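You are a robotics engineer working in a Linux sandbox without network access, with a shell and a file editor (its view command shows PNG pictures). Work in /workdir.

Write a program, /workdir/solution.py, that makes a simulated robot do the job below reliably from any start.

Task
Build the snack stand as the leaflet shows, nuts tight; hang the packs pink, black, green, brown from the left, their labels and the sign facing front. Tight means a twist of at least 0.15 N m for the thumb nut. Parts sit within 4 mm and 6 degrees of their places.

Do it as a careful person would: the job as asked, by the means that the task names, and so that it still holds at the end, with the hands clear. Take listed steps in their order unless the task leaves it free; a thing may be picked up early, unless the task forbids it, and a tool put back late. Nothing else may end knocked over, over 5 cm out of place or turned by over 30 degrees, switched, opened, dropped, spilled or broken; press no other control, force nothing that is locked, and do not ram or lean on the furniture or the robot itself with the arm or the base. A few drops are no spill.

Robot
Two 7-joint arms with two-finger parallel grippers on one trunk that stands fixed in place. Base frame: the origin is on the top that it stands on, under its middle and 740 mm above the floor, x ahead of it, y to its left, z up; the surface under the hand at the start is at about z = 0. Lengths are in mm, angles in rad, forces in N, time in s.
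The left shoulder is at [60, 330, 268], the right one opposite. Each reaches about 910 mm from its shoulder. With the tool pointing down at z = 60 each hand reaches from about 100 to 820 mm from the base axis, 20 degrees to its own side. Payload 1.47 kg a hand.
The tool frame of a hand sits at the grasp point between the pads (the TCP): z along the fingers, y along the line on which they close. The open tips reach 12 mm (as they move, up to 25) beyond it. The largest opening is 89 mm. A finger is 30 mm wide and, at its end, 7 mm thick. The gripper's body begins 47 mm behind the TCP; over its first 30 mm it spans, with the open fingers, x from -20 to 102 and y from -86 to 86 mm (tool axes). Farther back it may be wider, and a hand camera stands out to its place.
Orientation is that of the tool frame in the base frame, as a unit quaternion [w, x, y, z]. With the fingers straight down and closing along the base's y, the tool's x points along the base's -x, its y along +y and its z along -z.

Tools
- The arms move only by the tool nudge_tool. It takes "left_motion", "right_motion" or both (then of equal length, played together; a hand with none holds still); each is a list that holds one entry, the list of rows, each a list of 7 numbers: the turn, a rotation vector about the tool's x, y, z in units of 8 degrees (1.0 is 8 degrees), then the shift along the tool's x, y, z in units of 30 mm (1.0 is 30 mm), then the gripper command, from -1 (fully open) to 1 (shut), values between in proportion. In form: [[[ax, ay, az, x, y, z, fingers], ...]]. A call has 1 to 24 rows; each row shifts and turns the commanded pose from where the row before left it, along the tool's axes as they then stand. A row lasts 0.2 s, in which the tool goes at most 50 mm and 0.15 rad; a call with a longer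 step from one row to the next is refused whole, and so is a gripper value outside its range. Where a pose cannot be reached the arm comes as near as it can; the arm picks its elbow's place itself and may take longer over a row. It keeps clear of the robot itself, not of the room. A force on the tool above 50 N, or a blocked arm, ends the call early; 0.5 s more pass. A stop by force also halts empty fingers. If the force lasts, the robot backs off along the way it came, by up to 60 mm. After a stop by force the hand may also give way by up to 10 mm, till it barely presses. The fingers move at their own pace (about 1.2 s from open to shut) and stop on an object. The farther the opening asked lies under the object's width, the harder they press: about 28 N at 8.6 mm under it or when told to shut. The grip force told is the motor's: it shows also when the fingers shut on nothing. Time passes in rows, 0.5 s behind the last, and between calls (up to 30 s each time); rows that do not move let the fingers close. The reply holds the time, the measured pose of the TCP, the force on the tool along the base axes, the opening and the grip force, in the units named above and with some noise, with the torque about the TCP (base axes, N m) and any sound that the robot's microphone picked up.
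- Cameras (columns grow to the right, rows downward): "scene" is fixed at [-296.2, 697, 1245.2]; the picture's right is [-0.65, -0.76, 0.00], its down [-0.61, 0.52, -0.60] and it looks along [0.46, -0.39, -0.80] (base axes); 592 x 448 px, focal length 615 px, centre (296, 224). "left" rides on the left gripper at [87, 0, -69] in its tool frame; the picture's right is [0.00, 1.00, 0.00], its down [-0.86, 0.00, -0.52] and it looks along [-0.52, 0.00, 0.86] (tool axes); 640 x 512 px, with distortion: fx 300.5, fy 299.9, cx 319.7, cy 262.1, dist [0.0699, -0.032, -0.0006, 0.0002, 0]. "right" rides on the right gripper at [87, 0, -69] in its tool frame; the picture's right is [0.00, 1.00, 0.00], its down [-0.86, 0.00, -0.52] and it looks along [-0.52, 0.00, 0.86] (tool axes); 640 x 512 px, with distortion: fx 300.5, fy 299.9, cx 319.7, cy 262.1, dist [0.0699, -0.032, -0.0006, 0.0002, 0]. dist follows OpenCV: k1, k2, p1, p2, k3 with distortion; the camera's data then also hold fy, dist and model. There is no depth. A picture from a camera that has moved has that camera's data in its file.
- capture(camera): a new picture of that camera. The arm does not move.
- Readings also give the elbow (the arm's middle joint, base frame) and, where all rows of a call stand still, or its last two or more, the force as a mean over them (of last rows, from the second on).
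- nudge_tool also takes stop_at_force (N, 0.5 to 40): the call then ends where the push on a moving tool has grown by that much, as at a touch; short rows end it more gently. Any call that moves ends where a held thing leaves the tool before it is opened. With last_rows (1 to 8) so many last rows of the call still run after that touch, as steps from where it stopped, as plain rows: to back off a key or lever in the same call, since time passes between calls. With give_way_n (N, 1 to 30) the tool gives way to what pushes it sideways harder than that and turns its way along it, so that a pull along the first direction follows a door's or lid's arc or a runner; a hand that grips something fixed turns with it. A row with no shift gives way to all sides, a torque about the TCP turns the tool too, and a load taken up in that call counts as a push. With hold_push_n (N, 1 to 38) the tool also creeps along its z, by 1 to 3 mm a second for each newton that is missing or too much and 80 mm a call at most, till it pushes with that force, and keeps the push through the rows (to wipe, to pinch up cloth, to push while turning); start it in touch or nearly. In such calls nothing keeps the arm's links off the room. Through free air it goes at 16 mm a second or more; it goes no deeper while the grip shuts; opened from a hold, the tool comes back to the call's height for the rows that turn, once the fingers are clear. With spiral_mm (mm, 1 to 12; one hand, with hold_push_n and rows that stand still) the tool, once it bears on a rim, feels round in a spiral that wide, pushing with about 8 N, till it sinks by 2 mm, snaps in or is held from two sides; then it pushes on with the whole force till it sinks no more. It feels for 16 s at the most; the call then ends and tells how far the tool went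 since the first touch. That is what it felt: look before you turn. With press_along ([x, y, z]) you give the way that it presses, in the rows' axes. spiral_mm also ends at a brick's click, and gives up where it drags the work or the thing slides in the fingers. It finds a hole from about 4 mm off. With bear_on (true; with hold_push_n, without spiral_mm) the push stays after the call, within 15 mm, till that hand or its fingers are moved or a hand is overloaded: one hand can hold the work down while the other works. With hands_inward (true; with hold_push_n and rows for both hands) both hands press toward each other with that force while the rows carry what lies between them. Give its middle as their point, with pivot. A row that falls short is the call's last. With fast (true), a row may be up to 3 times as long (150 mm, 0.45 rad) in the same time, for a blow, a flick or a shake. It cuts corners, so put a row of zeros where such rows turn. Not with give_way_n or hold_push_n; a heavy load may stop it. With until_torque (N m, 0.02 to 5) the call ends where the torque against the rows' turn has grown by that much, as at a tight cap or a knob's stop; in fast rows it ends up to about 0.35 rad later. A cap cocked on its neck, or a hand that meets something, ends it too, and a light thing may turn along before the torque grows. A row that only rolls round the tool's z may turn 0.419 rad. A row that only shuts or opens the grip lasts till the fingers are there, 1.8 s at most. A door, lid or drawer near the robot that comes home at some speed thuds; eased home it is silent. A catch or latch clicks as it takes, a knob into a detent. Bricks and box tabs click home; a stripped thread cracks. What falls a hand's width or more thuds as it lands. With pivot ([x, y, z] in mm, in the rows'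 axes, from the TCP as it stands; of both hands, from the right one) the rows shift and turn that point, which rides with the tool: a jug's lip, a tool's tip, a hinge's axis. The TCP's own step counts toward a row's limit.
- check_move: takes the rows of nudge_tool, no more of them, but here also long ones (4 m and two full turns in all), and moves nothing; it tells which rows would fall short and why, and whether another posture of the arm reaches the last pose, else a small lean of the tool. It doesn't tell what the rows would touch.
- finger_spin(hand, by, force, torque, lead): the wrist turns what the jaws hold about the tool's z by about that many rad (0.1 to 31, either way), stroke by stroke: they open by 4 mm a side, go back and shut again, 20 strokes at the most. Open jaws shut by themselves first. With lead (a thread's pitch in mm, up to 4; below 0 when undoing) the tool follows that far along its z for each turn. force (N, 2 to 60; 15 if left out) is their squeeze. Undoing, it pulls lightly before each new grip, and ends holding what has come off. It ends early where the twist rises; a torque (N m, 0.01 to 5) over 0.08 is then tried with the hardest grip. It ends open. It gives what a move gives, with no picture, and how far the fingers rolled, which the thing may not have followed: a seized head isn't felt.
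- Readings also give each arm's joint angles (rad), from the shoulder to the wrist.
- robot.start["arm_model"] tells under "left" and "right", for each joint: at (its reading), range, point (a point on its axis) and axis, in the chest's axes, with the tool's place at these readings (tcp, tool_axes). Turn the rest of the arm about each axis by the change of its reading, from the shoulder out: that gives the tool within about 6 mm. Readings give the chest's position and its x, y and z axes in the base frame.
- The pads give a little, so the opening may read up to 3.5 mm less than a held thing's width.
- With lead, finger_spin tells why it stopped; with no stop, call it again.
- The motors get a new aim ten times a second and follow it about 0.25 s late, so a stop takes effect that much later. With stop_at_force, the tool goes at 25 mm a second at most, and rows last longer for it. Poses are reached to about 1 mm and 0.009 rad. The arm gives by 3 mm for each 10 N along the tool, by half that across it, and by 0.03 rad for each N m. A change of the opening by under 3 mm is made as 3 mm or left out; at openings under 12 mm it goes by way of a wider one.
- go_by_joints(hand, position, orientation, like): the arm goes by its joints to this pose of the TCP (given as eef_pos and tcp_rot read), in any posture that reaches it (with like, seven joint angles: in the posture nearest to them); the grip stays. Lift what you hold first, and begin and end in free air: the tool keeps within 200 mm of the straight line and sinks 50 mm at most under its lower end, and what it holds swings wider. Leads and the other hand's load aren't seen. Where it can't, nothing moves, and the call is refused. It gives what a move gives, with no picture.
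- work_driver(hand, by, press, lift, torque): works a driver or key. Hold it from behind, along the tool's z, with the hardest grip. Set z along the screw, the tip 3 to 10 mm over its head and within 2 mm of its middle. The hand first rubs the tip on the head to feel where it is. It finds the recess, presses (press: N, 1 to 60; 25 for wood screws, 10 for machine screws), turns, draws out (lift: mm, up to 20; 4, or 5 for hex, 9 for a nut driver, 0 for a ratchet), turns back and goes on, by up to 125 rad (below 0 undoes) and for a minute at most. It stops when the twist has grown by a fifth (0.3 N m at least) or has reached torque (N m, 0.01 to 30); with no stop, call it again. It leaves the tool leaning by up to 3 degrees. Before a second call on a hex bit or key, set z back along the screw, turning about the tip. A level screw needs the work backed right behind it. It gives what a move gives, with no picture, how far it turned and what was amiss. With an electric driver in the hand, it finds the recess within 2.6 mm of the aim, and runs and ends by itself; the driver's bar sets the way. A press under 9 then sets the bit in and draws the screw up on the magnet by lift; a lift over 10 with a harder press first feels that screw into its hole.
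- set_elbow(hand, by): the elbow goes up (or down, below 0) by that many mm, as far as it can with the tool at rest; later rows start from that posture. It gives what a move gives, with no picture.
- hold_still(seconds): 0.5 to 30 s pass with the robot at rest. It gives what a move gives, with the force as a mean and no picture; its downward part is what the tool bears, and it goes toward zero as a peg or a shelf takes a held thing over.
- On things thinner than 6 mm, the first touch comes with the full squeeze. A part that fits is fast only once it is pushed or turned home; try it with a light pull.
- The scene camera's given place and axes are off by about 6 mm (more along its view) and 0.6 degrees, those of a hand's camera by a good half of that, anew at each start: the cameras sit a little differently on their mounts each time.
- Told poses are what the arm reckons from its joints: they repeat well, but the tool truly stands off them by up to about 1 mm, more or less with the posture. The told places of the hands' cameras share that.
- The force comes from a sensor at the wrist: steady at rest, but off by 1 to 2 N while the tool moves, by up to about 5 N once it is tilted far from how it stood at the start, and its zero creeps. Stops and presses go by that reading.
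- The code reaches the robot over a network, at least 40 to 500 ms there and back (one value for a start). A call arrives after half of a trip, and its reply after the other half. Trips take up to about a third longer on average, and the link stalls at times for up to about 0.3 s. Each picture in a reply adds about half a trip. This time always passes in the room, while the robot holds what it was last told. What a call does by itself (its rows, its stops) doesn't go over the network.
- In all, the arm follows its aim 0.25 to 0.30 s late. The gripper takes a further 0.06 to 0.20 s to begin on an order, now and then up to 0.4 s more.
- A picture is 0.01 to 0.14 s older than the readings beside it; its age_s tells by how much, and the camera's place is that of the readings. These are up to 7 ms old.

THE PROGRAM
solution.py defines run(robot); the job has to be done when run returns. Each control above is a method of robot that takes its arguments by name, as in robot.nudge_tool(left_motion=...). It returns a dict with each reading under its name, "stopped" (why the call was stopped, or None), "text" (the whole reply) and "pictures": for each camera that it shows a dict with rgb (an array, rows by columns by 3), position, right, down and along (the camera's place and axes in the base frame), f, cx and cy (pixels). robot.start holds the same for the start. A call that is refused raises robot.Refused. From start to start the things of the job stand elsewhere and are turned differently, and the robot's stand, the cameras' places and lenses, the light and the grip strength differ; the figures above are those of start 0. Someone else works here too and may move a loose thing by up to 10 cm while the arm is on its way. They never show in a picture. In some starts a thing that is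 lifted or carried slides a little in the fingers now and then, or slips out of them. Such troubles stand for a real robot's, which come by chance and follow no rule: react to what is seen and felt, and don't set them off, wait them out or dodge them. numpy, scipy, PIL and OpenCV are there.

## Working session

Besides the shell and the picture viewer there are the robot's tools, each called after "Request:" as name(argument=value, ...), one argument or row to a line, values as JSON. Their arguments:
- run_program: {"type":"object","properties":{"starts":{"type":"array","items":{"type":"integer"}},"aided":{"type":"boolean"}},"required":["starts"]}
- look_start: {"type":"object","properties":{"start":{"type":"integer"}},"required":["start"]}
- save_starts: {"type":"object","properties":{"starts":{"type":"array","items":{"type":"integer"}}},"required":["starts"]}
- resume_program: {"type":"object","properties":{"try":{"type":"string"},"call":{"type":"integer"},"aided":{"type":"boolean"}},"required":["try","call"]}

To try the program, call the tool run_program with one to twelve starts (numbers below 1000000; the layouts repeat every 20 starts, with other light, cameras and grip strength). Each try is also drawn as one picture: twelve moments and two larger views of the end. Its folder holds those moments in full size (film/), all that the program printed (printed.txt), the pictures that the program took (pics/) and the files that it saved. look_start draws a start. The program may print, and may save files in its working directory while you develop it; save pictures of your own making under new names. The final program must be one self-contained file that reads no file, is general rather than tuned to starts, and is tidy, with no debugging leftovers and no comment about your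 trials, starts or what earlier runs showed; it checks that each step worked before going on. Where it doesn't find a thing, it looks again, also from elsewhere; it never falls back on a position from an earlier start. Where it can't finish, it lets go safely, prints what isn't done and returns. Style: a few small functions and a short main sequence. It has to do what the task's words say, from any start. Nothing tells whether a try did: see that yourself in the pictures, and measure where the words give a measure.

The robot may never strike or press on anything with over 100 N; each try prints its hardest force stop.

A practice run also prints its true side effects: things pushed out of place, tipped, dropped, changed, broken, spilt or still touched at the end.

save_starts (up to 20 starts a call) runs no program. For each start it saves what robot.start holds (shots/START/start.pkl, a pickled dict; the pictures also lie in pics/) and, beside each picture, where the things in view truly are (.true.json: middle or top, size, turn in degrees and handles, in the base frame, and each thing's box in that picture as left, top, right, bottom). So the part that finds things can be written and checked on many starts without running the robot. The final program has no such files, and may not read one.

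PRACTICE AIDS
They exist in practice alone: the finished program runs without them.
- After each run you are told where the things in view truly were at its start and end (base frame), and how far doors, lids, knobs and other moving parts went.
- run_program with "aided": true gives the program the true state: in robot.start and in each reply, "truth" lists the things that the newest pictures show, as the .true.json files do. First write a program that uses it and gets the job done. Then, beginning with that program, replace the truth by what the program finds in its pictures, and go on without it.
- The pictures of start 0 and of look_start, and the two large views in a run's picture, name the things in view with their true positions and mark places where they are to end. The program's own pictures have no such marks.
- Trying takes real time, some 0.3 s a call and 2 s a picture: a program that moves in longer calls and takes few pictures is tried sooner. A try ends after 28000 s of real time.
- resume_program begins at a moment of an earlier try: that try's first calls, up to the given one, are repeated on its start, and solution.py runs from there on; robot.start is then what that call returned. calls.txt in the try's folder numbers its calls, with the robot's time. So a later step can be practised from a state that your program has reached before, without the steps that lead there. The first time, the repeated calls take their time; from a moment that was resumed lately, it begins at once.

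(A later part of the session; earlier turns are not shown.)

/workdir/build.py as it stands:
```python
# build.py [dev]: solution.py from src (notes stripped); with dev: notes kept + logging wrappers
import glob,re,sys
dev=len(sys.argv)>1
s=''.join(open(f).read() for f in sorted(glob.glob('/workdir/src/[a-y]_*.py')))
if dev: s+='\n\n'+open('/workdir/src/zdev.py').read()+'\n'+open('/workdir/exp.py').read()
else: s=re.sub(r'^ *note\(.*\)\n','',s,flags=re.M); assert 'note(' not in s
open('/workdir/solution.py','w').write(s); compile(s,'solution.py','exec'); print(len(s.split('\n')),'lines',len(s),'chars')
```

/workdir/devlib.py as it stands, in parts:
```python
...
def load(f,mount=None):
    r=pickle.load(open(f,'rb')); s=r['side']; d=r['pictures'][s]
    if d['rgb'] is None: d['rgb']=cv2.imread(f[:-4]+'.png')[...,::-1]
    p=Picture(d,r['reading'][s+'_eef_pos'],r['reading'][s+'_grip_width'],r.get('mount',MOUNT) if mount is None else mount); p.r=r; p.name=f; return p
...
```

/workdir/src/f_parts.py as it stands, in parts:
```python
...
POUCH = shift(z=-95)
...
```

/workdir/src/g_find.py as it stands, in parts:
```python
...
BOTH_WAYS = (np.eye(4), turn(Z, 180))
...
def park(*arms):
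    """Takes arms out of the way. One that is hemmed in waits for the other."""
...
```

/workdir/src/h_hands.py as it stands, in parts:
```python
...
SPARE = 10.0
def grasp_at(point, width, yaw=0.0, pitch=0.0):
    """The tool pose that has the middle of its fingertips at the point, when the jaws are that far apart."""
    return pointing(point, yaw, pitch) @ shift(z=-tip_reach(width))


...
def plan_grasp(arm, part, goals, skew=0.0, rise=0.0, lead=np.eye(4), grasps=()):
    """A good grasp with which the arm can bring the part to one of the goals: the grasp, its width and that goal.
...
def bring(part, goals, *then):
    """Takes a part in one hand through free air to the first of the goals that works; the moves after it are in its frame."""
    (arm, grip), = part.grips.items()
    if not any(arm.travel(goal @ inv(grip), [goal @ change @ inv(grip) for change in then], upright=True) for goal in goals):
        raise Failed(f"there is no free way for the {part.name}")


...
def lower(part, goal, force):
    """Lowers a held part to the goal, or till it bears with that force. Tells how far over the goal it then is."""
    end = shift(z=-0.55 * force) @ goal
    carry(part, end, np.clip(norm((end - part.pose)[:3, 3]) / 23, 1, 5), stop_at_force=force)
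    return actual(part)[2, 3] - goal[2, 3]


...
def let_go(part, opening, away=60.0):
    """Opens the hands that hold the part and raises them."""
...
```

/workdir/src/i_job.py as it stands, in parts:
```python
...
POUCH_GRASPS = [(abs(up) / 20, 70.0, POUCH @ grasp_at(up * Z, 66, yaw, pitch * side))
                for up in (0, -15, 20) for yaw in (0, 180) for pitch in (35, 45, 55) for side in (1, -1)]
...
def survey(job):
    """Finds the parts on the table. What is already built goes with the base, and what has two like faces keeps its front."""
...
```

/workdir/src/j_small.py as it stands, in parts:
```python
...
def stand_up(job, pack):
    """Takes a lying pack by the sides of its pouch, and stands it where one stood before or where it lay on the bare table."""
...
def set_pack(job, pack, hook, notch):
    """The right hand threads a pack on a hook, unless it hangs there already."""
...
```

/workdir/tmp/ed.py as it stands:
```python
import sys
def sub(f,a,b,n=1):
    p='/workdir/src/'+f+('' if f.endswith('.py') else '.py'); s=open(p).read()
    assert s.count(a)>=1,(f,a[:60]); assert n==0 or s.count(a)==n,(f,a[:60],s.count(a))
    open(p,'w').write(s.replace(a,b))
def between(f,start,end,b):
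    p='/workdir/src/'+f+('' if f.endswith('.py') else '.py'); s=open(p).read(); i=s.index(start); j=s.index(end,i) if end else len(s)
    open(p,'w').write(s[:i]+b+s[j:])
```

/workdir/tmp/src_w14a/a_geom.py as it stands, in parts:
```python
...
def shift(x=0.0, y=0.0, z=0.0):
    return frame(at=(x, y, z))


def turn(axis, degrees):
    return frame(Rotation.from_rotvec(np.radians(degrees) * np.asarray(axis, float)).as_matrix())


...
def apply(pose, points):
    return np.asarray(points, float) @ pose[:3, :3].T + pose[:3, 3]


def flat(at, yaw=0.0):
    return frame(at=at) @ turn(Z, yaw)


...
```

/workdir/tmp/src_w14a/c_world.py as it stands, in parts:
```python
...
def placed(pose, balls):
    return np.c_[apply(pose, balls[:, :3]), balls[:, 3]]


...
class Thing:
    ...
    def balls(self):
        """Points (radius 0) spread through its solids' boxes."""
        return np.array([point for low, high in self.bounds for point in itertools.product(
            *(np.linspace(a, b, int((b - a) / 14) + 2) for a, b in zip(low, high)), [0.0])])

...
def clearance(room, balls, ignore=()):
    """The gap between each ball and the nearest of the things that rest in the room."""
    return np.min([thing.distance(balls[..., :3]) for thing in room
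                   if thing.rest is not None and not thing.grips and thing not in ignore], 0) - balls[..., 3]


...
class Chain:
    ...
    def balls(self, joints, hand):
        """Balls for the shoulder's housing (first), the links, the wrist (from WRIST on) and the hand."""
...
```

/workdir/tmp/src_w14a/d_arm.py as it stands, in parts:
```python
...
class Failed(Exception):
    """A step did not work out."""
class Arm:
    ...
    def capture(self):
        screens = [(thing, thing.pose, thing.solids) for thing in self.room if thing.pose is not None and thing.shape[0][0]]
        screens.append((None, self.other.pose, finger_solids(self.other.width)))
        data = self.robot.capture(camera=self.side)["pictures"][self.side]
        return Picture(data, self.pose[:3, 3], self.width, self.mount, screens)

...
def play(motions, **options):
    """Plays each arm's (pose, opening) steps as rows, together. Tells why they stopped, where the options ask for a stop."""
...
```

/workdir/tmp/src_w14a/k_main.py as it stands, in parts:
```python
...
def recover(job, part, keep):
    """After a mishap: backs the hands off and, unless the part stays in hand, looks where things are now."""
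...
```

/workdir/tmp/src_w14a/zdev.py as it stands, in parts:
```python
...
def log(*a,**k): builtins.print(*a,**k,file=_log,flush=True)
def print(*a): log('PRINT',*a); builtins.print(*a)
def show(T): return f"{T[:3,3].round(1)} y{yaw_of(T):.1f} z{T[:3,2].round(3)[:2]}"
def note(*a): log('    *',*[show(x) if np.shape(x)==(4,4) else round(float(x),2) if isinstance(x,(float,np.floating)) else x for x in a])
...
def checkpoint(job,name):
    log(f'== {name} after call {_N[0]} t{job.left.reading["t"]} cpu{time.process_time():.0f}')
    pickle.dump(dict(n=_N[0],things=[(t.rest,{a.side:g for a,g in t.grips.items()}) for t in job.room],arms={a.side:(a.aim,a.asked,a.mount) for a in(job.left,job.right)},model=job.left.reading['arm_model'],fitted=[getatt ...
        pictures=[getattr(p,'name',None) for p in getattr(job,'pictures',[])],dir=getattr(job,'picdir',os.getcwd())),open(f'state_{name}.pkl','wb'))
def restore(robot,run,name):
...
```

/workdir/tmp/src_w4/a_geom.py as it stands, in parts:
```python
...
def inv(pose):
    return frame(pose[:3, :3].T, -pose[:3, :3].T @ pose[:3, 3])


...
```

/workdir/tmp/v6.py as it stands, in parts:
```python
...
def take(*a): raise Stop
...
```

```bash
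cd /workdir && grep -nE "fallen|stand up|PRINT|^-- |nudge" runs/044_start117/log.txt | grep -vE "p\[ ?1(59|60)" | cut -c1-230 | head -50
```

```text
58:    * black pack fallen [ 327.5 -516.2   10.1] y-114.2 z[ 0.934 -0.356] 0.65
65:    * brown pack fallen [ 239.6 -489.7   30.8] y-129.0 z[-0.091 -0.984] 0.63
67:-- pack brown pack [ 239.6 -489.7   30.8] y84.7 z[-0.091 -0.984]
68:    * stand up [ 247.5 -404.7   33.8] y-95.3 z[0.041 0.44 ] [ 240.9 -380.3  135.3] y90.0 z[0. 0.] [ 240.9 -364.3   51.5] y-90.0 z[-0.    -0.819]
71:  #104 r nudge8 t269.0 p[ 247.5 -404.2   58.4] y84.7 z[0.041 0.443] w88.8/0 F[-0.5  0.  -0.1] M[ 0.01 -0.08 -0.04]  {'stop_at_force': 6}  
72:  #105 r nudge9 t271.5 p[ 247.6 -404.3   34.6] y84.5 z[0.037 0.442] w88.8/0 F[-1.2  0.5  3.9] M[ 0.02  0.09 -0.09]  {'stop_at_force': 6}  
73:  #106 r nudge1 t273.7 p[ 249.2 -406.6   37.6] y84.9 z[0.052 0.44 ] w48.0/21 F[ 0.1  1.3 13.4] M[ 0.01 -0.32 -0.12]    
74:  #107 r nudge1 t275.9 p[ 249.4 -406.7   37.2] y85.0 z[0.05  0.441] w88.8/0 F[-0.7  0.3  0.2] M[-0.06 -0.09 -0.06]    
76:  #108 r nudge6 t277.8 p[ 246.1 -402.2   94.7] y84.3 z[0.031 0.436] w88.8/0 F[-0.3  0.1 -0.2] M[ 0.01 -0.05 -0.03]    
78:PRINT brown pack the brown pack was missed
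79:  #109 r nudge13 t281.1 p[ 245.8 -403.3  154.6] y84.3 z[0.031 0.436] w88.8/0 F[-0.5  0.1 -0.2] M[ 0.   -0.08 -0.05]  {'stop_at_force': 10}  
143:    * black pack fallen [ 327.5 -515.7   11. ] y-127.3 z[ 0.933 -0.359] 0.64
150:    * brown pack fallen [ 242.3 -485.7   30.4] y-127.8 z[-0.035 -0.988] 0.66
152:    * stand up [ 245.2 -403.4   31.8] y88.0 z[0.021 0.593] [ 240.9 -380.3  135.3] y90.0 z[0. 0.] [ 240.9 -366.5   54.1] y90.0 z[-0.    -0.707]
155:  #165 r nudge9 t430.3 p[ 245.1 -402.8   56.3] y-92.3 z[0.023 0.593] w88.8/0 F[-0.3 -0.2  0. ] M[ 0.03 -0.05 -0.04]  {'stop_at_force': 6}  
156:  #166 r nudge9 t432.8 p[ 245.2 -403.2   36.5] y-92.5 z[0.019 0.592] w88.8/0 F[-0.2 -0.1  1.9] M[ 0.04  0.   -0.07]  {'stop_at_force': 6} stopped in row 9 (right hand): the force on the tool changed by as much as was asked; th
157:  #167 r nudge6 t434.7 p[ 244.8 -403.4   98.7] y-92.2 z[0.022 0.591] w88.8/0 F[-0.6 -0.4  0.1] M[ 0.05 -0.07 -0.05]    
158:PRINT brown pack the brown pack was missed
159:  #168 r nudge13 t438.0 p[ 245.1 -403.5  157.6] y-92.2 z[0.022 0.591] w88.8/0 F[-0.5  0.1  0.1] M[ 0.   -0.06 -0.06]  {'stop_at_force': 10}  
222:    * black pack fallen [ 327.3 -516.1    9.3] y-139.8 z[ 0.93  -0.366] 0.64
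229:    * brown pack fallen [ 242.3 -486.    29.6] y-123.5 z[-0.034 -0.99 ] 0.67
231:    * stand up [ 245.2 -400.8   33.6] y-91.9 z[0.015 0.453] [ 240.9 -380.3  135.3] y90.0 z[0. 0.] [ 240.9 -364.3   51.5] y-90.0 z[-0.    -0.819]
234:  #222 r nudge8 t579.8 p[ 244.8 -400.6   58.5] y88.0 z[0.015 0.458] w88.8/0 F[-0.8  0.   0. ] M[ 0.03 -0.11 -0.06]  {'stop_at_force': 6}  
235:  #223 r nudge9 t582.5 p[ 245.  -400.7   35.4] y88.0 z[0.012 0.455] w88.8/0 F[-0.9  0.   1. ] M[ 0.02 -0.11 -0.08]  {'stop_at_force': 6} stopped in row 9 (right hand): the force on the tool changed by as much as was asked; the
236:  #224 r nudge6 t584.4 p[ 244.6 -400.6   98.4] y88.1 z[0.014 0.452] w88.8/0 F[-0.7 -0.2 -0.3] M[ 0.07 -0.09 -0.06]    
237:PRINT brown pack the brown pack was missed
238:-- pack black pack [ 327.3 -516.1    9.3] y158.5 z[ 0.93  -0.366]
239:PRINT black pack there is no room to stand the black pack up
240:  #225 r nudge12 t587.5 p[ 245.2 -400.9  159. ] y88.1 z[0.016 0.454] w88.8/0 F[-0.9  0.1 -0.4] M[ 0.05 -0.12 -0.06]  {'stop_at_force': 10}  
297:    * black pack fallen [ 327.4 -516.    10.3] y-124.9 z[ 0.934 -0.357] 0.65
304:    * brown pack fallen [ 242.2 -486.4   29.8] y-121.3 z[-0.03  -0.988] 0.66
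306:PRINT black pack there is no room to stand the black pack up
361:    * black pack fallen [ 327.2 -516.4   11.4] y-122.0 z[ 0.927 -0.374] 0.66
368:    * brown pack fallen [ 242.2 -485.5   30.5] y-124.4 z[-0.035 -0.987] 0.64
370:PRINT black pack there is no room to stand the black pack up
```

```bash
cd /workdir && cat > tmp/e1.py <<'E'
from ed import sub
sub('j_small','''@ pack.rest], 14)''','''@ pack.rest], 35)''')
E
PYTHONPATH=tmp python tmp/e1.py && cat > exp.py <<'E'
_carry=carry
def carry(part,goal,*a,**k):
    log('TR',[t for t in next(iter(part.grips)).capture().truth or () if part.name[:4] in t['name']]); r=_carry(part,goal,*a,**k)
    log('TR',[t for t in next(iter(part.grips)).capture().truth or () if part.name[:4] in t['name']]); return r
def run(robot):
    try:
        name,order=RUN
        job=restore(robot,name,'toppled')
        for p in job.packs:
            if p.rest is None: p.rest=shift(z=58)@p.origin
        survey(job)
        for k in order:
            pack=job.packs[k]; log('-- pack',pack.name,show(pack.rest))
            for attempt in range(2):
                try:
                    if attempt: recover(job,pack,True)
                    if (pack.origin if pack.grips else pack.rest)[2,2]<.7: stand_up(job,pack)
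                    log('-- now',show(pack.rest),pack.score); break
                except Failed as e: print(pack.name,e)
        checkpoint(job,'end')
    except Exception as e:
        log(traceback.format_exc()); builtins.print('CRASH',repr(e)[:200])
RUN=('042_start112',(0,))
E
python build.py dev
```

```text
1853 lines 95949 chars
```

Request:
resume_program(
  try="042_start112",
  call=61,
  aided=true,
)

```text
start 112: the program ran to its end; ended at 504 s after 159 calls; force stops 0; side effects: none; picture: runs/045_start112/film.png
truly, at the start (base frame, mm): stand base middle [305.0, -8.0, 18.0], turned -90.0 degrees; post middle [479.0, 346.0, 101.0], turned -92.0 degrees; post middle [476.0, 282.0, 101.0], turned -92.0 degrees; notched rail middle [433.0, -6.0, 29.0], turned -92.0 degrees; stand sign middle [491.0, -8.0, 50.0], turned -92.0 degrees; hook middle [316.0, 352.0, 27.0], turned -92.0 degrees; pink wafer hang pack middle [351.0, -328.0, 77.0], turned -95.0 degrees; hook middle [314.0, 288.0, 27.0], turned -92.0 degrees; spiral biscuit hang pack middle [227.0, -317.0, 77.0], turned -95.0 degrees; hook middle [391.0, 349.0, 26.0], turned -92.0 degrees; green wafer hang pack middle [413.0, -334.0, 77.0], turned -95.0 degrees; hook middle [389.0, 285.0, 26.0], turned -92.0 degrees; chocolate wafer hang pack middle [290.0, -322.0, 77.0], turned -95.0 degrees; thumb nut middle [251.0, 354.0, 10.0], turned -92.0 degrees; thumb nut middle [249.0, 290.0, 10.0], turned -92.0 degrees; rail rest middle [455.0, -7.0, 13.0], turned -92.0 degrees
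truly, at the end (base frame, mm): stand base middle [305.0, -8.0, 18.0], turned -90.0 degrees; post middle [479.0, 346.0, 101.0], turned -92.0 degrees; post middle [476.0, 282.0, 101.0], turned -92.0 degrees; notched rail middle [433.0, -6.0, 29.0], turned -92.0 degrees; stand sign middle [491.0, -8.0, 50.0], turned -92.0 degrees; hook middle [316.0, 352.0, 27.0], turned -92.0 degrees; pink wafer hang pack middle [486.0, -418.0, 73.0], turned 149.0 degrees; hook middle [314.0, 288.0, 27.0], turned -92.0 degrees; spiral biscuit hang pack middle [123.0, -119.0, 14.0], turned -161.0 degrees; hook middle [391.0, 349.0, 26.0], turned -92.0 degrees; green wafer hang pack middle [402.0, -334.0, 77.0], turned -97.0 degrees; hook middle [389.0, 285.0, 26.0], turned -92.0 degrees; chocolate wafer hang pack middle [279.0, -320.0, 77.0], turned -97.0 degrees; thumb nut middle [251.0, 354.0, 10.0], turned -92.0 degrees; thumb nut middle [249.0, 290.0, 10.0], turned -92.0 degrees
pink pack the pink pack was missed
```

```bash
cd /workdir && grep -nE "fallen|stand up|PRINT|^-- |nudge|^TR|pack spot" runs/045_start112/log.txt | grep -vE "p\[ ?1(59|60)" | cut -c1-250 | head -60
```

```text
40:    * pink pack spot 0 [0. 0. 0.] y0.0 z[0. 0.] 0.0
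41:    * pink pack spot 0 [0. 0. 0.] y0.0 z[0. 0.] 0.0
42:    * black pack spot 0 [0. 0. 0.] y0.0 z[0. 0.] 0.0
43:    * black pack spot 0 [0. 0. 0.] y0.0 z[0. 0.] 0.0
44:    * green pack spot 7 [ 414.1 -334.   137. ] y-4.9 z[-0.055  0.009] 0.86
45:    * brown pack spot 7 [ 304.2 -324.5  136.5] y-49.8 z[0. 0.] 0.0
46:    * brown pack spot 14 [ 532.6 -188.3  136.5] y-1.8 z[-0.008 -0.009] 0.21
53:    * pink pack fallen [ 543.  -406.1    9.1] y156.3 z[0.966 0.257] 0.65
59:    * black pack fallen [103.8 -62.5   9.4] y14.6 z[-0.317  0.948] 0.61
66:    * brown pack fallen [ 287.6 -338.9    7.9] y-132.8 z[ 0.976 -0.197] 0.28
68:-- pack pink pack [ 543.  -406.1    9.1] y-165.1 z[0.966 0.257]
69:    * stand up [ 462.6 -427.5   28. ] y14.9 z[-0.583 -0.155] [ 485.1 -421.6  132.5] y30.0 z[0. 0.] [ 471.3 -429.5   48.6] y30.0 z[0.709 0.41 ]
77:  #115 r nudge9 t262.3 p[ 462.5 -427.8   52.9] y-165.4 z[-0.582 -0.155] w88.3/0 F[-0.3  0.6  1. ] M[-0.06 -0.13  0.02]  {'stop_at_force': 6}  
78:  #116 r nudge9 t264.9 p[ 463.8 -427.3   32.8] y-165.4 z[-0.582 -0.153] w88.3/0 F[-0.3 -0.2  1.3] M[ 0.   -0.12 -0.02]  {'stop_at_force': 6} stopped in row 9 (right hand): the force on the tool changed by as much as was asked; the commanded pose n
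79:  #117 r nudge6 t266.6 p[ 462.3 -427.5   98.7] y-165.4 z[-0.581 -0.155] w88.3/0 F[-0.2  0.4  0.7] M[-0.04 -0.09 -0.01]    
80:PRINT pink pack the pink pack was missed
81:  #118 r nudge12 t269.6 p[ 462.4 -427.6  158.5] y-165.4 z[-0.582 -0.155] w88.3/0 F[-0.3  0.3  0.6] M[-0.04 -0.08 -0.01]  {'stop_at_force': 10}  
125:    * pink pack spot 0 [0. 0. 0.] y0.0 z[0. 0.] 0.0
126:    * pink pack spot 0 [0. 0. 0.] y0.0 z[0. 0.] 0.0
127:    * black pack spot 0 [0. 0. 0.] y0.0 z[0. 0.] 0.0
128:    * black pack spot 7 [ 410.3 -257.8  136.6] y-73.1 z[0.001 0.004] 0.14
129:    * green pack spot 7 [ 412.2 -333.3  136.7] y-5.0 z[-0.001  0.008] 0.86
130:    * brown pack spot 7 [ 288.3 -322.   136.6] y-5.4 z[0.021 0.004] 0.87
137:    * pink pack fallen [ 542.8 -406.2    9.7] y146.8 z[0.967 0.252] 0.65
143:    * black pack fallen [104.8 -62.9  11.3] y18.2 z[-0.308  0.952] 0.61
146:    * stand up [ 464.5 -426.6   25.2] y-165.4 z[-0.699 -0.182] [ 484.8 -421.3  132.5] y-120.0 z[0. 0.] [ 491.7 -409.4   51.2] y60.0 z[-0.354 -0.612]
152:  #169 r nudge10 t386.1 p[ 464.5 -426.5   49.3] y14.8 z[-0.701 -0.183] w88.3/0 F[-0.3  0.5  1. ] M[-0.06 -0.12  0.01]  {'stop_at_force': 6}  
153:  #170 r nudge9 t388.4 p[ 466.9 -426.3   26.6] y15.0 z[-0.701 -0.176] w89.2/1 F[1.2 0.7 4.6] M[ 0.13 -0.02 -0.09]  {'stop_at_force': 6}  
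154:  #171 r nudge1 t390.6 p[ 467.4 -425.9   28.5] y14.7 z[-0.694 -0.178] w48.4/22 F[1.4 1.9 8.6] M[-0.05  0.03 -0.04]    
156:TR [{'name': 'pink wafer hang pack', 'centre': [483.0, -422.0, 13.0], 'size': [76.0, 33.0, 145.0], 'yaw': -74.0, 'tilt': 95, 'foot_top_z': [-10.0, 37.0]}]
157:  #173 r nudge8 t392.9 p[ 464.8 -426.7  104.6] y14.5 z[-0.701 -0.18 ] w46.8/23 F[-0.2  0.2  0.2] M[-0.04 -0.06 -0.03]    
159:TR [{'name': 'pink wafer hang pack', 'centre': [480.0, -422.0, 89.0], 'size': [76.0, 33.0, 145.0], 'yaw': -74.0, 'tilt': 95, 'foot_top_z': [66.0, 113.0]}]
163:TR [{'name': 'pink wafer hang pack', 'centre': [484.0, -422.0, 137.0], 'size': [76.0, 33.0, 145.0], 'yaw': 149.0, 'tilt': 4, 'foot_top_z': [62.0, 211.0]}]
164:  #178 r nudge23 t404.1 p[ 492.  -409.3   57.5] y-120.2 z[-0.355 -0.612] w46.8/23 F[-0.5  0.4  1.2] M[ 0.03 -0.09 -0.01]  {'stop_at_force': 3} stopped in row 20 (right hand): the force on the tool changed by as much as was asked; the commanded po
166:TR [{'name': 'pink wafer hang pack', 'centre': [484.0, -422.0, 74.0], 'size': [76.0, 33.0, 145.0], 'yaw': 149.0, 'tilt': 4, 'foot_top_z': [-1.0, 148.0]}]
167:  #180 r nudge1 t405.6 p[ 492.  -409.3   57.4] y-120.2 z[-0.355 -0.612] w88.3/0 F[-0.6  0.3  0.6] M[ 0.02 -0.09  0.01]    
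168:  #181 r nudge11 t408.4 p[ 491.3 -409.8  182.3] y-120.0 z[-0.352 -0.613] w88.3/0 F[-0.5  0.   0.4] M[ 0.02 -0.07 -0.02]    
213:    * pink pack spot 7 [ 486.9 -418.3  134.3] y59.6 z[0.009 0.024] 0.86
214:    * black pack spot 0 [0. 0. 0.] y0.0 z[0. 0.] 0.0
215:    * black pack spot 0 [0. 0. 0.] y0.0 z[0. 0.] 0.0
216:    * green pack spot 7 [ 402.6 -335.1  136.5] y-6.3 z[-0.008  0.005] 0.84
217:    * brown pack spot 14 [ 278.6 -321.1  136.9] y-6.8 z[0.002 0.006] 0.85
222:    * black pack fallen [104.7 -63.   11. ] y18.2 z[-0.311  0.95 ] 0.61
225:-- now [ 486.9 -418.3  134.2] y-120.4 z[0.009 0.025] 0.8625845929138286
```

View /workdir/runs/045_start112/film.png

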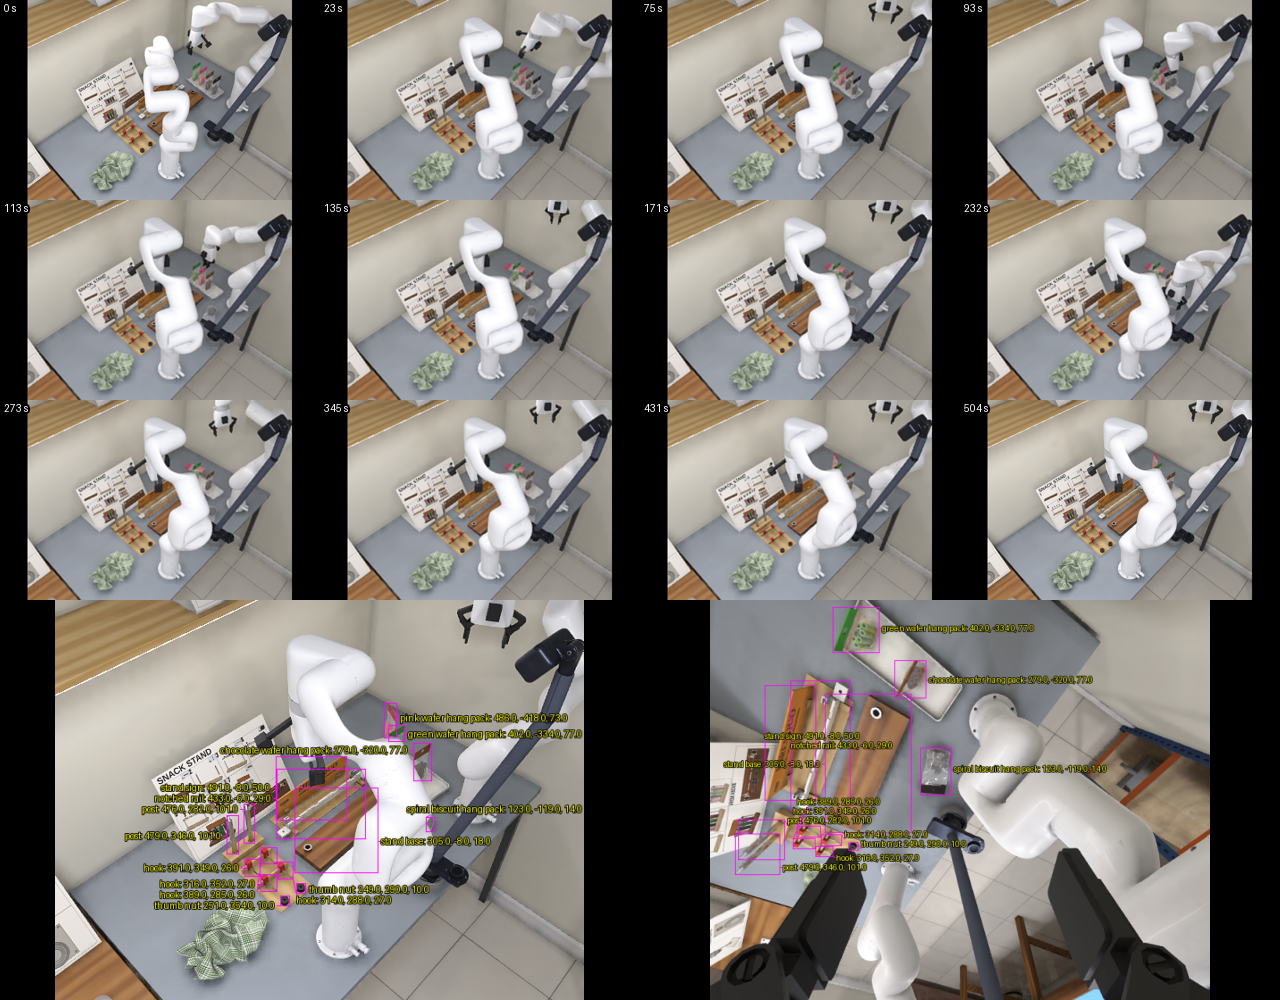

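```bash
cd /workdir && cat > tmp/e1.py <<'E'
from ed import sub,between
sub('i_job','''POUCH_GRASPS = [(abs(up) / 20, 70.0, POUCH @ grasp_at(up * Z, 66, yaw, pitch * side))
                for up in (0, -15, 20) for yaw in (0, 180) for pitch in (35, 45, 55) for side in (1, -1)]''',
'''POUCH_GRASPS = [(abs(up) / 20, 54.0, POUCH @ grasp_at(up * Z, 48, yaw, pitch * side))
                for up in (0, -15, 20) for yaw in (0, 180) for pitch in (35, 45, 55, 70, 90, 110) for side in (1, -1)]''')
between('j_small','def stand_up(job, pack):','def set_pack(','''def plan_rescue(job, pack):
    """A plan to stand a lying pack where one stood before or on the bare table under it, else to lay it in better reach."""
    places = [other.origin[:3, 3] for other in job.packs if other.origin is not None and other.origin[2, 2] > 0.9]
    places += [np.r_[apply(pack.rest, -60 * Z)[:2], 132.5]] if pack.rest[2, 3] < 18 else []
    upright = [flat(place, yaw) for yaw in sorted(range(-180, 180, 30), key=abs) for place in places]
    lying = [flat(place - 115 * Z, yaw) @ turn(Y, 82) @ inv(POUCH) @ way
             for yaw in (90, 60, 120, 30, 0) for place in places for way in BOTH_WAYS]
    for goals in (upright, lying):
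        goals = [goal for goal in goals if clearance(job.room[3:], placed(goal, pack.balls()), [pack]).min() > 8]
        if goals and (plan := plan_grasp(job.right, pack, goals, rise=80, grasps=POUCH_GRASPS)):
            note("stand up", pack.rest @ plan[0], plan[2], plan[2] @ plan[0])
            return plan
    raise Failed(f"there is no room to stand the {pack.name} up")


def stand_up(job, pack):
    """Takes a lying pack by the sides of its pouch and sets it down as planned."""
    if not pack.grips:
        grasp, width, pack.goal = plan_rescue(job, pack)
        take(pack, {job.right: grasp}, width, width + SPARE, None, [inv(pack.rest) @ shift(z=80) @ pack.rest], 14)
        carry(pack, shift(z=80) @ pack.pose, 10)
    above = shift(z=70) @ pack.goal
    bring(pack, [above], *(inv(above) @ shift(z=up) @ pack.goal for up in (0, 125)))
    lower(pack, shift(z=-10) @ pack.goal, 3)
    play({job.right: [(job.right.aim, 54 + SPARE)]})
    let_go(pack, 89, 125)
    park(job.right)
    survey(job)


''')
sub('j_small','''    if (pack.origin if pack.grips else pack.rest)[2, 2] < 0.7:
        stand_up(job, pack)
''','''    for _ in range(2):
        if (pack.origin if pack.grips else pack.rest)[2, 2] < 0.7:
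            stand_up(job, pack)
''')
sub('j_small','''    play({job.right: [(job.right.aim, 54 + SPARE)]})
''','')
E
PYTHONPATH=tmp python tmp/e1.py && ./py tmp/v6.py
```

```text
042_start100 black [ 194.1 -448.6   27.9] yaw 96.5 z[-0.   -0.97] wall -579.0
    * black pack fallen [ 194.4 -448.2   28.8] yaw -70.4 z[ 0.   -0.99] 0.59
    there is no room to stand the black pack up 2
042_start102 green [ 459.8 -665.5    7.5] yaw -71.1 z[-0.31 -0.95] wall -723.0
    * green pack fallen [ 459.8 -665.4    7.7] yaw 101.7 z[-0.31 -0.95] 0.71
    * stand up [ 488.5 -576.4   36.2] yaw -107.9 z[0.02 0.06] [ 478.2 -514.3   30.7] yaw -90.0 z[0.   0.99] [ 478.2 -611.6   40.2] yaw 90.0 z[0.   0.14]
   ok 1
042_start103 black [  32.9 -437.8    8.2] yaw -97.6 z[-0.84  0.54] wall -624.0
    * black pack fallen [258.2 362.2  33. ] yaw 94.0 z[-0.3   0.94] 0.37
042_start106 black [ 428.2 -526.4    9.4] yaw -150.6 z[ 0.88 -0.47] wall -573.0
    * black pack fallen [ 422.3 -531.9   15.3] yaw 75.0 z[ 0.97 -0.26] 0.57
    there is no room to stand the black pack up 1
042_start106 green [ 442.1 -492.    10. ] yaw -16.3 z[-0.24 -0.97] wall -573.0
    * green pack fallen [ 442.  -492.3    9.9] yaw 150.9 z[-0.24 -0.97] 0.7
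    * stand up [ 464.9 -401.1   36.4] yaw -104.1 z[0.01 0.04] [ 456.6 -340.    30.7] yaw -90.0 z[0.   0.99] [ 456.6 -437.3   40.2] yaw 90.0 z[0.   0.14]
   ok 2
042_start112 pink [ 521.1 -401.6   14.7] yaw 93.4 z[0.95 0.32] wall -579.0
    * pink pack fallen [ 521.1 -401.5   14.9] yaw 104.8 z[0.95 0.32] 0.67
    * stand up [ 462.3 -421.7   32.7] yaw -161.1 z[-0.53 -0.18] [ 464.3 -421.   132.5] yaw 30.0 z[0. 0.] [ 448.1 -430.4   70.6] yaw -150.0 z[0.71 0.41]
   ok 2
042_start112 black [ 98.1 -70.6   9.9] yaw 73.4 z[-0.34  0.93] wall -579.0
    * black pack fallen [ 97.9 -70.9   9.5] yaw -125.7 z[-0.34  0.94] 0.49
    * stand up [ 126.7 -151.3   37.2] yaw -70.3 z[ 0.14 -0.38] [118.  -33.1  30.7] yaw -90.0 z[0.   0.99] [ 118.  -122.5   39.9] yaw -90.0 z[ 0.   -0.21]
   ok 2
042_start117 black [ 328.1 -516.3    9.6] yaw -97.2 z[ 0.93 -0.36] wall -624.0
    * black pack fallen [ 328.2 -516.3    9.8] yaw -124.9 z[ 0.93 -0.36] 0.66
    * stand up [ 252.4 -486.7   30.5] yaw -21.3 z[-0.55  0.22] [ 240.9 -380.3  135.3] yaw 60.0 z[0. 0.] [ 231.5 -396.5   53.4] yaw 60.0 z[0.41 0.71]
   ok 2
042_start117 brown [ 239.4 -488.6   31.9] yaw 53.6 z[-0.08 -0.97] wall -624.0
    * brown pack fallen [ 239.5 -488.7   32. ] yaw -128.6 z[-0.09 -0.98] 0.68
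    * stand up [ 246.7 -405.2   36.3] yaw -95.0 z[0.04 0.42] [ 240.9 -380.3  135.3] yaw 60.0 z[0. 0.] [ 250.3 -364.    53.4] yaw -120.0 z[-0.41 -0.71]
   ok 2
041_start260 brown  wall -570.0
    * brown pack fallen [ 295.  -244.6   27.9] yaw 94.1 z[-0.48  0.87] 0.6
    * stand up [ 335.6 -317.3   38.6] yaw 119.2 z[ 0.24 -0.43] [ 326.2 -324.4  136. ] yaw 0.0 z[0. 0.] [ 345.  -324.4   54.1] yaw 180.0 z[-0.82  0.  ]
   ok 2
041_start265 brown  wall -573.0
    * brown pack fallen [ 137.4 -218.6   20.6] yaw 124.1 z[-0.37  0.93] 0.68
    there is no room to stand the brown pack up 1
```

```bash
cd /workdir && grep "^== toppled" runs/042_start*/log.txt && cat > exp.py <<'E'
import glob
def run(robot):
    try:
        name=min(glob.glob('/workdir/runs/042_*'),key=lambda r:abs(pickle.load(open(r+'/state_toppled.pkl','rb'))['reading']['t']-robot.start['t'])).split('/')[-1]
        order={'117':(3,1),'112':(1,0),'102':(2,),'106':(2,1)}[name[-3:]]
        job=restore(robot,name,'toppled')
        for p in job.packs:
            if p.rest is None: p.rest=shift(z=58)@p.origin
        survey(job)
        for k in order:
            pack=job.packs[k]; log('-- pack',pack.name,show(pack.rest))
            for attempt in range(3):
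                try:
                    if attempt: recover(job,pack,True)
                    for _ in range(2):
                        if (pack.origin if pack.grips else pack.rest)[2,2]<.7: stand_up(job,pack)
                    log('-- now',show(pack.rest),pack.score); break
                except Failed as e:
                    print(pack.name,e)
                    if 'no room' in str(e): break
        checkpoint(job,'end')
    except Exception as e:
        log(traceback.format_exc()); builtins.print('CRASH',repr(e)[:200])
E
python build.py dev
```

```text
runs/042_start100/log.txt:== toppled after call 53 t135.2 cpu82
runs/042_start102/log.txt:== toppled after call 55 t138.7 cpu85
runs/042_start103/log.txt:== toppled after call 54 t158.2 cpu121
runs/042_start106/log.txt:== toppled after call 54 t135.6 cpu123
runs/042_start112/log.txt:== toppled after call 61 t136.6 cpu96
runs/042_start117/log.txt:== toppled after call 54 t139.0 cpu95
1862 lines 96396 chars
```

Request:
resume_program(
  try="042_start117",
  call=54,
  aided=false,
)

```text
start 117: the program ran to its end; ended at 565 s after 164 calls; force stops 0; side effects: none; picture: runs/046_start117/film.png
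truly, at the start (base frame, mm): stand base middle [274.0, -76.0, 18.0], turned -94.0 degrees; post middle [465.0, 300.0, 101.0], turned -91.0 degrees; post middle [464.0, 236.0, 101.0], turned -91.0 degrees; notched rail middle [401.0, -92.0, 29.0], turned 86.0 degrees; stand sign middle [488.0, -58.0, 50.0], turned -91.0 degrees; hook middle [407.0, 215.0, 23.0], turned 178.0 degrees; pink wafer hang pack middle [364.0, -394.0, 77.0], turned -97.0 degrees; hook middle [301.0, 239.0, 27.0], turned -91.0 degrees; spiral biscuit hang pack middle [241.0, -380.0, 77.0], turned -97.0 degrees; hook middle [377.0, 302.0, 26.0], turned -91.0 degrees; green wafer hang pack middle [425.0, -402.0, 77.0], turned -97.0 degrees; hook middle [484.0, 341.0, 16.0], turned 86.0 degrees; chocolate wafer hang pack middle [303.0, -387.0, 77.0], turned -97.0 degrees; thumb nut middle [209.0, 293.0, 8.0], turned 19.0 degrees; thumb nut middle [237.0, 240.0, 10.0], turned -91.0 degrees; rail rest middle [452.0, -57.0, 13.0], turned -91.0 degrees
truly, at the end (base frame, mm): stand base middle [274.0, -76.0, 18.0], turned -94.0 degrees; post middle [465.0, 300.0, 101.0], turned -91.0 degrees; post middle [464.0, 236.0, 101.0], turned -91.0 degrees; notched rail middle [401.0, -92.0, 29.0], turned 86.0 degrees; stand sign middle [488.0, -58.0, 50.0], turned -91.0 degrees; hook middle [407.0, 215.0, 23.0], turned 178.0 degrees; pink wafer hang pack middle [364.0, -395.0, 77.0], turned -97.0 degrees; hook middle [301.0, 239.0, 27.0], turned -91.0 degrees; spiral biscuit hang pack middle [273.0, -493.0, 14.0], turned -112.0 degrees; hook middle [377.0, 302.0, 26.0], turned -91.0 degrees; green wafer hang pack middle [425.0, -402.0, 77.0], turned -97.0 degrees; hook middle [484.0, 341.0,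 16.0], turned 86.0 degrees; chocolate wafer hang pack middle [252.0, -428.0, 27.0], turned -4.0 degrees; thumb nut middle [209.0, 293.0, 8.0], turned 19.0 degrees; thumb nut middle [237.0, 240.0, 10.0], turned -91.0 degrees; pouch tray middle [333.0, -391.0, 9.0], turned -97.0 degrees
brown pack the brown pack was missed
brown pack the brown pack was missed
brown pack the brown pack was missed
black pack there is no room to stand the black pack up
```

```bash
cd /workdir && grep -nE "fallen|stand up|PRINT|^-- |nudge" runs/046_start117/log.txt | grep -vE "p\[ ?1(59|60)" | cut -c1-230 | head -50
```

```text
58:    * black pack fallen [ 327.7 -516.1   10.1] y-117.3 z[ 0.936 -0.352] 0.65
65:    * brown pack fallen [ 239.6 -489.5   31.1] y-130.8 z[-0.089 -0.984] 0.63
67:-- pack brown pack [ 239.6 -489.5   31.1] y84.8 z[-0.089 -0.984]
68:    * stand up [ 247.2 -406.    36.7] y-95.2 z[0.04  0.436] [ 240.9 -380.3  135.3] y60.0 z[0. 0.] [ 250.3 -364.    53.4] y-120.0 z[-0.41  -0.709]
71:  #104 r nudge8 t271.5 p[ 247.2 -406.2   61.4] y84.9 z[0.04  0.438] w64.0/0 F[-0.6 -0.1  0.2] M[ 0.01 -0.08 -0.04]  {'stop_at_force': 6}  
72:  #105 r nudge9 t273.4 p[ 247.7 -406.4   52.2] y84.9 z[0.04  0.438] w64.0/0 F[-0.5  0.1  1.1] M[-0.01 -0.07 -0.04]  {'stop_at_force': 6} stopped in row 6 (right hand): the force on the tool changed by as much as was asked; the 
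73:  #106 r nudge4 t274.9 p[ 247.1 -406.3   98. ] y84.8 z[0.042 0.437] w64.0/0 F[-0.4  0.2 -0.1] M[-0.02 -0.06 -0.04]    
74:PRINT brown pack the brown pack was missed
75:  #107 r nudge13 t278.2 p[ 246.5 -406.   157.3] y84.9 z[0.04  0.438] w64.0/0 F[-0.2 -0.4 -0.4] M[ 0.08 -0.03 -0.02]  {'stop_at_force': 10}  
135:    * black pack fallen [ 327.8 -516.2   10. ] y-134.5 z[ 0.934 -0.357] 0.64
142:    * brown pack fallen [ 242.4 -489.4   29.6] y-122.2 z[-0.06  -0.988] 0.65
144:    * stand up [ 247.2 -409.2   34.6] y86.5 z[0.036 0.6  ] [ 240.9 -380.3  135.3] y90.0 z[0. 0.] [ 240.9 -364.1   56.5] y90.0 z[-0.    -0.707]
148:  #160 r nudge8 t416.9 p[ 247.2 -409.9   60. ] y-93.4 z[0.037 0.602] w64.0/0 F[-0.9 -0.2  0.1] M[ 0.02 -0.11 -0.09]  {'stop_at_force': 6}  
149:  #161 r nudge9 t418.6 p[ 247.5 -410.1   52.2] y-93.4 z[0.035 0.601] w64.0/1 F[-0.7  0.   0.3] M[ 0.03 -0.08 -0.07]  {'stop_at_force': 6} stopped in row 5 (right hand): the force on the tool changed by as much as was asked; th
150:  #162 r nudge4 t420.1 p[ 247.  -409.2   98. ] y-93.4 z[0.035 0.601] w64.0/0 F[-0.7 -0.3 -0.5] M[ 0.08 -0.09 -0.08]    
151:PRINT brown pack the brown pack was missed
152:  #163 r nudge12 t423.2 p[ 246.9 -410.   158.4] y-93.4 z[0.038 0.601] w64.0/0 F[-0.7 -0.3 -0.3] M[ 0.07 -0.08 -0.07]  {'stop_at_force': 10}  
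214:    * black pack fallen [ 327.8 -516.1    9.8] y-125.2 z[ 0.934 -0.357] 0.66
221:    * brown pack fallen [ 245.9 -489.4   29.7] y-121.9 z[-0.038 -0.988] 0.65
223:    * stand up [ 249.1 -405.7   36. ] y-92.2 z[0.017 0.444] [ 240.9 -380.3  135.3] y60.0 z[0. 0.] [ 250.3 -364.    53.4] y-120.0 z[-0.41  -0.709]
226:  #216 r nudge8 t561.2 p[ 249.4 -405.9   61.3] y88.0 z[0.019 0.446] w64.0/0 F[-0.7  0.  -0.3] M[ 0.02 -0.09 -0.05]  {'stop_at_force': 6}  
227:  #217 r nudge9 t563.0 p[ 249.  -406.2   52.1] y88.0 z[0.019 0.443] w64.0/0 F[-0.9 -0.4  0.2] M[ 0.05 -0.1  -0.06]  {'stop_at_force': 6} stopped in row 5 (right hand): the force on the tool changed by as much as was asked; the
228:  #218 r nudge4 t564.5 p[ 248.9 -406.    98.2] y88.0 z[0.019 0.443] w64.0/0 F[-1.1  0.  -0.2] M[ 0.03 -0.16 -0.08]    
229:PRINT brown pack the brown pack was missed
230:-- pack black pack [ 327.8 -516.1    9.8] y159.1 z[ 0.934 -0.357]
231:PRINT black pack there is no room to stand the black pack up
```

```bash
cd /workdir && cat > tmp/e1.py <<'E'
from ed import sub,between
between('i_job','POUCH_GRASPS =','\n\nclass Job','''POUCH_GRASPS = [(abs(up) / 20, 79.0, POUCH @ turn(Z, yaw) @ grasp_at((side * high, 0, up), 89, 0, side * pitch))
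                for up in (5, -10, 25) for yaw in (0, 180) for side in (1, -1)  # the open tips stay over the tray's rim
                for pitch, high in ((45, 14), (55, 12), (70, 8), (90, 3), (110, 8))]
''')
sub('j_small','''        grasp, width, pack.goal = plan_rescue(job, pack)
        take(pack, {job.right: grasp}, width, width + SPARE, None,''','''        grasp, _, pack.goal = plan_rescue(job, pack)
        take(pack, {job.right: grasp}, 52, 89, None,''')
sub('j_small','''@ pack.rest], 14)''','''@ pack.rest], 18)''')
E
PYTHONPATH=tmp python tmp/e1.py && ./py tmp/v6.py | grep -vE "fallen" | cut -c1-200 && python build.py dev
```

```text
042_start100 black [ 194.1 -448.6   27.9] yaw 96.5 z[-0.   -0.97] wall -579.0
    there is no room to stand the black pack up 1
042_start102 green [ 459.8 -665.5    7.5] yaw -71.1 z[-0.31 -0.95] wall -723.0
    * stand up [ 487.1 -580.7   27.9] yaw -107.9 z[0.02 0.06] [ 478.2 -514.3   30.7] yaw -90.0 z[0.   0.99] [ 478.2 -605.5   33. ] yaw 90.0 z[0.   0.14]
   ok 1
042_start103 black [  32.9 -437.8    8.2] yaw -97.6 z[-0.84  0.54] wall -624.0
042_start106 black [ 428.2 -526.4    9.4] yaw -150.6 z[ 0.88 -0.47] wall -573.0
    there is no room to stand the black pack up 1
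042_start106 green [ 442.1 -492.    10. ] yaw -16.3 z[-0.24 -0.97] wall -573.0
    * stand up [ 463.7 -405.6   28.3] yaw -104.1 z[0.01 0.04] [ 456.6 -340.    30.7] yaw -90.0 z[0.   0.99] [ 456.6 -431.2   33. ] yaw 90.0 z[0.   0.14]
   ok 2
042_start112 pink [ 521.1 -401.6   14.7] yaw 93.4 z[0.95 0.32] wall -579.0
    * stand up [ 461.  -422.1   35.7] yaw -161.1 z[-0.53 -0.18] [ 464.3 -421.   132.5] yaw 30.0 z[0. 0.] [ 445.5 -431.9   69.3] yaw -150.0 z[0.71 0.41]
   ok 2
042_start112 black [ 98.1 -70.6   9.9] yaw 73.4 z[-0.34  0.93] wall -579.0
    * stand up [ 126.3 -150.3   34.8] yaw -70.3 z[ 0.14 -0.38] [118.  -33.1  30.7] yaw -90.0 z[0.   0.99] [ 118.  -120.9   37.8] yaw -90.0 z[ 0.   -0.21]
   ok 2
042_start117 black [ 328.1 -516.3    9.6] yaw -97.2 z[ 0.93 -0.36] wall -624.0
    * stand up [ 251.2 -486.3   33.6] yaw -21.3 z[-0.55  0.22] [ 240.9 -380.3  135.3] yaw 60.0 z[0. 0.] [ 230.  -399.1   52.2] yaw 60.0 z[0.41 0.71]
   ok 2
042_start117 brown [ 239.4 -488.6   31.9] yaw 53.6 z[-0.08 -0.97] wall -624.0
    * stand up [ 246.9 -403.4   39. ] yaw -95.0 z[0.04 0.42] [ 240.9 -380.3  135.3] yaw 90.0 z[0. 0.] [ 240.9 -358.5   52.2] yaw -90.0 z[-0.   -0.82]
   ok 2
041_start260 brown  wall -570.0
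    * stand up [ 336.4 -318.7   41.5] yaw 119.2 z[ 0.24 -0.43] [ 326.2 -324.4  136. ] yaw 0.0 z[0. 0.] [ 348.  -324.4   52.8] yaw 180.0 z[-0.82  0.  ]
   ok 3
041_start265 brown  wall -573.0
    there is no room to stand the brown pack up 1
1863 lines 96492 chars
```

Request:
resume_program(
  try="042_start117",
  call=54,
  aided=false,
)

```text
start 117: the program ran to its end; ended at 707 s after 219 calls; force stops 0; side effects: show pack1 is still touched; picture: runs/047_start117/film.png
truly, at the start (base frame, mm): stand base middle [274.0, -76.0, 18.0], turned -94.0 degrees; post middle [465.0, 300.0, 101.0], turned -91.0 degrees; post middle [464.0, 236.0, 101.0], turned -91.0 degrees; notched rail middle [401.0, -92.0, 29.0], turned 86.0 degrees; stand sign middle [488.0, -58.0, 50.0], turned -91.0 degrees; hook middle [407.0, 215.0, 23.0], turned 178.0 degrees; pink wafer hang pack middle [364.0, -394.0, 77.0], turned -97.0 degrees; hook middle [301.0, 239.0, 27.0], turned -91.0 degrees; spiral biscuit hang pack middle [241.0, -380.0, 77.0], turned -97.0 degrees; hook middle [377.0, 302.0, 26.0], turned -91.0 degrees; green wafer hang pack middle [425.0, -402.0, 77.0], turned -97.0 degrees; hook middle [484.0, 341.0, 16.0], turned 86.0 degrees; chocolate wafer hang pack middle [303.0, -387.0, 77.0], turned -97.0 degrees; thumb nut middle [209.0, 293.0, 8.0], turned 19.0 degrees; thumb nut middle [237.0, 240.0, 10.0], turned -91.0 degrees; rail rest middle [452.0, -57.0, 13.0], turned -91.0 degrees
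truly, at the end (base frame, mm): stand base middle [274.0, -76.0, 18.0], turned -94.0 degrees; post middle [465.0, 300.0, 101.0], turned -91.0 degrees; post middle [464.0, 236.0, 101.0], turned -91.0 degrees; notched rail middle [401.0, -92.0, 29.0], turned 86.0 degrees; stand sign middle [488.0, -58.0, 50.0], turned -91.0 degrees; hook middle [407.0, 215.0, 23.0], turned 178.0 degrees; hook middle [301.0, 239.0, 27.0], turned -91.0 degrees; spiral biscuit hang pack middle [273.0, -524.0, 79.0], turned -101.0 degrees; hook middle [377.0, 302.0, 26.0], turned -91.0 degrees; hook middle [484.0, 341.0, 16.0], turned 86.0 degrees; chocolate wafer hang pack middle [241.0, -374.0, 77.0], turned -10.0 degrees; thumb nut middle [209.0, 293.0, 8.0], turned 19.0 degrees; thumb nut middle [237.0, 240.0, 10.0], turned -91.0 degrees; pouch tray middle [333.0, -391.0, 9.0], turned -97.0 degrees
brown pack there is no room to stand the brown pack up
black pack it slipped from the right hand
black pack it slipped from the right hand
black pack it slipped from the right hand
```

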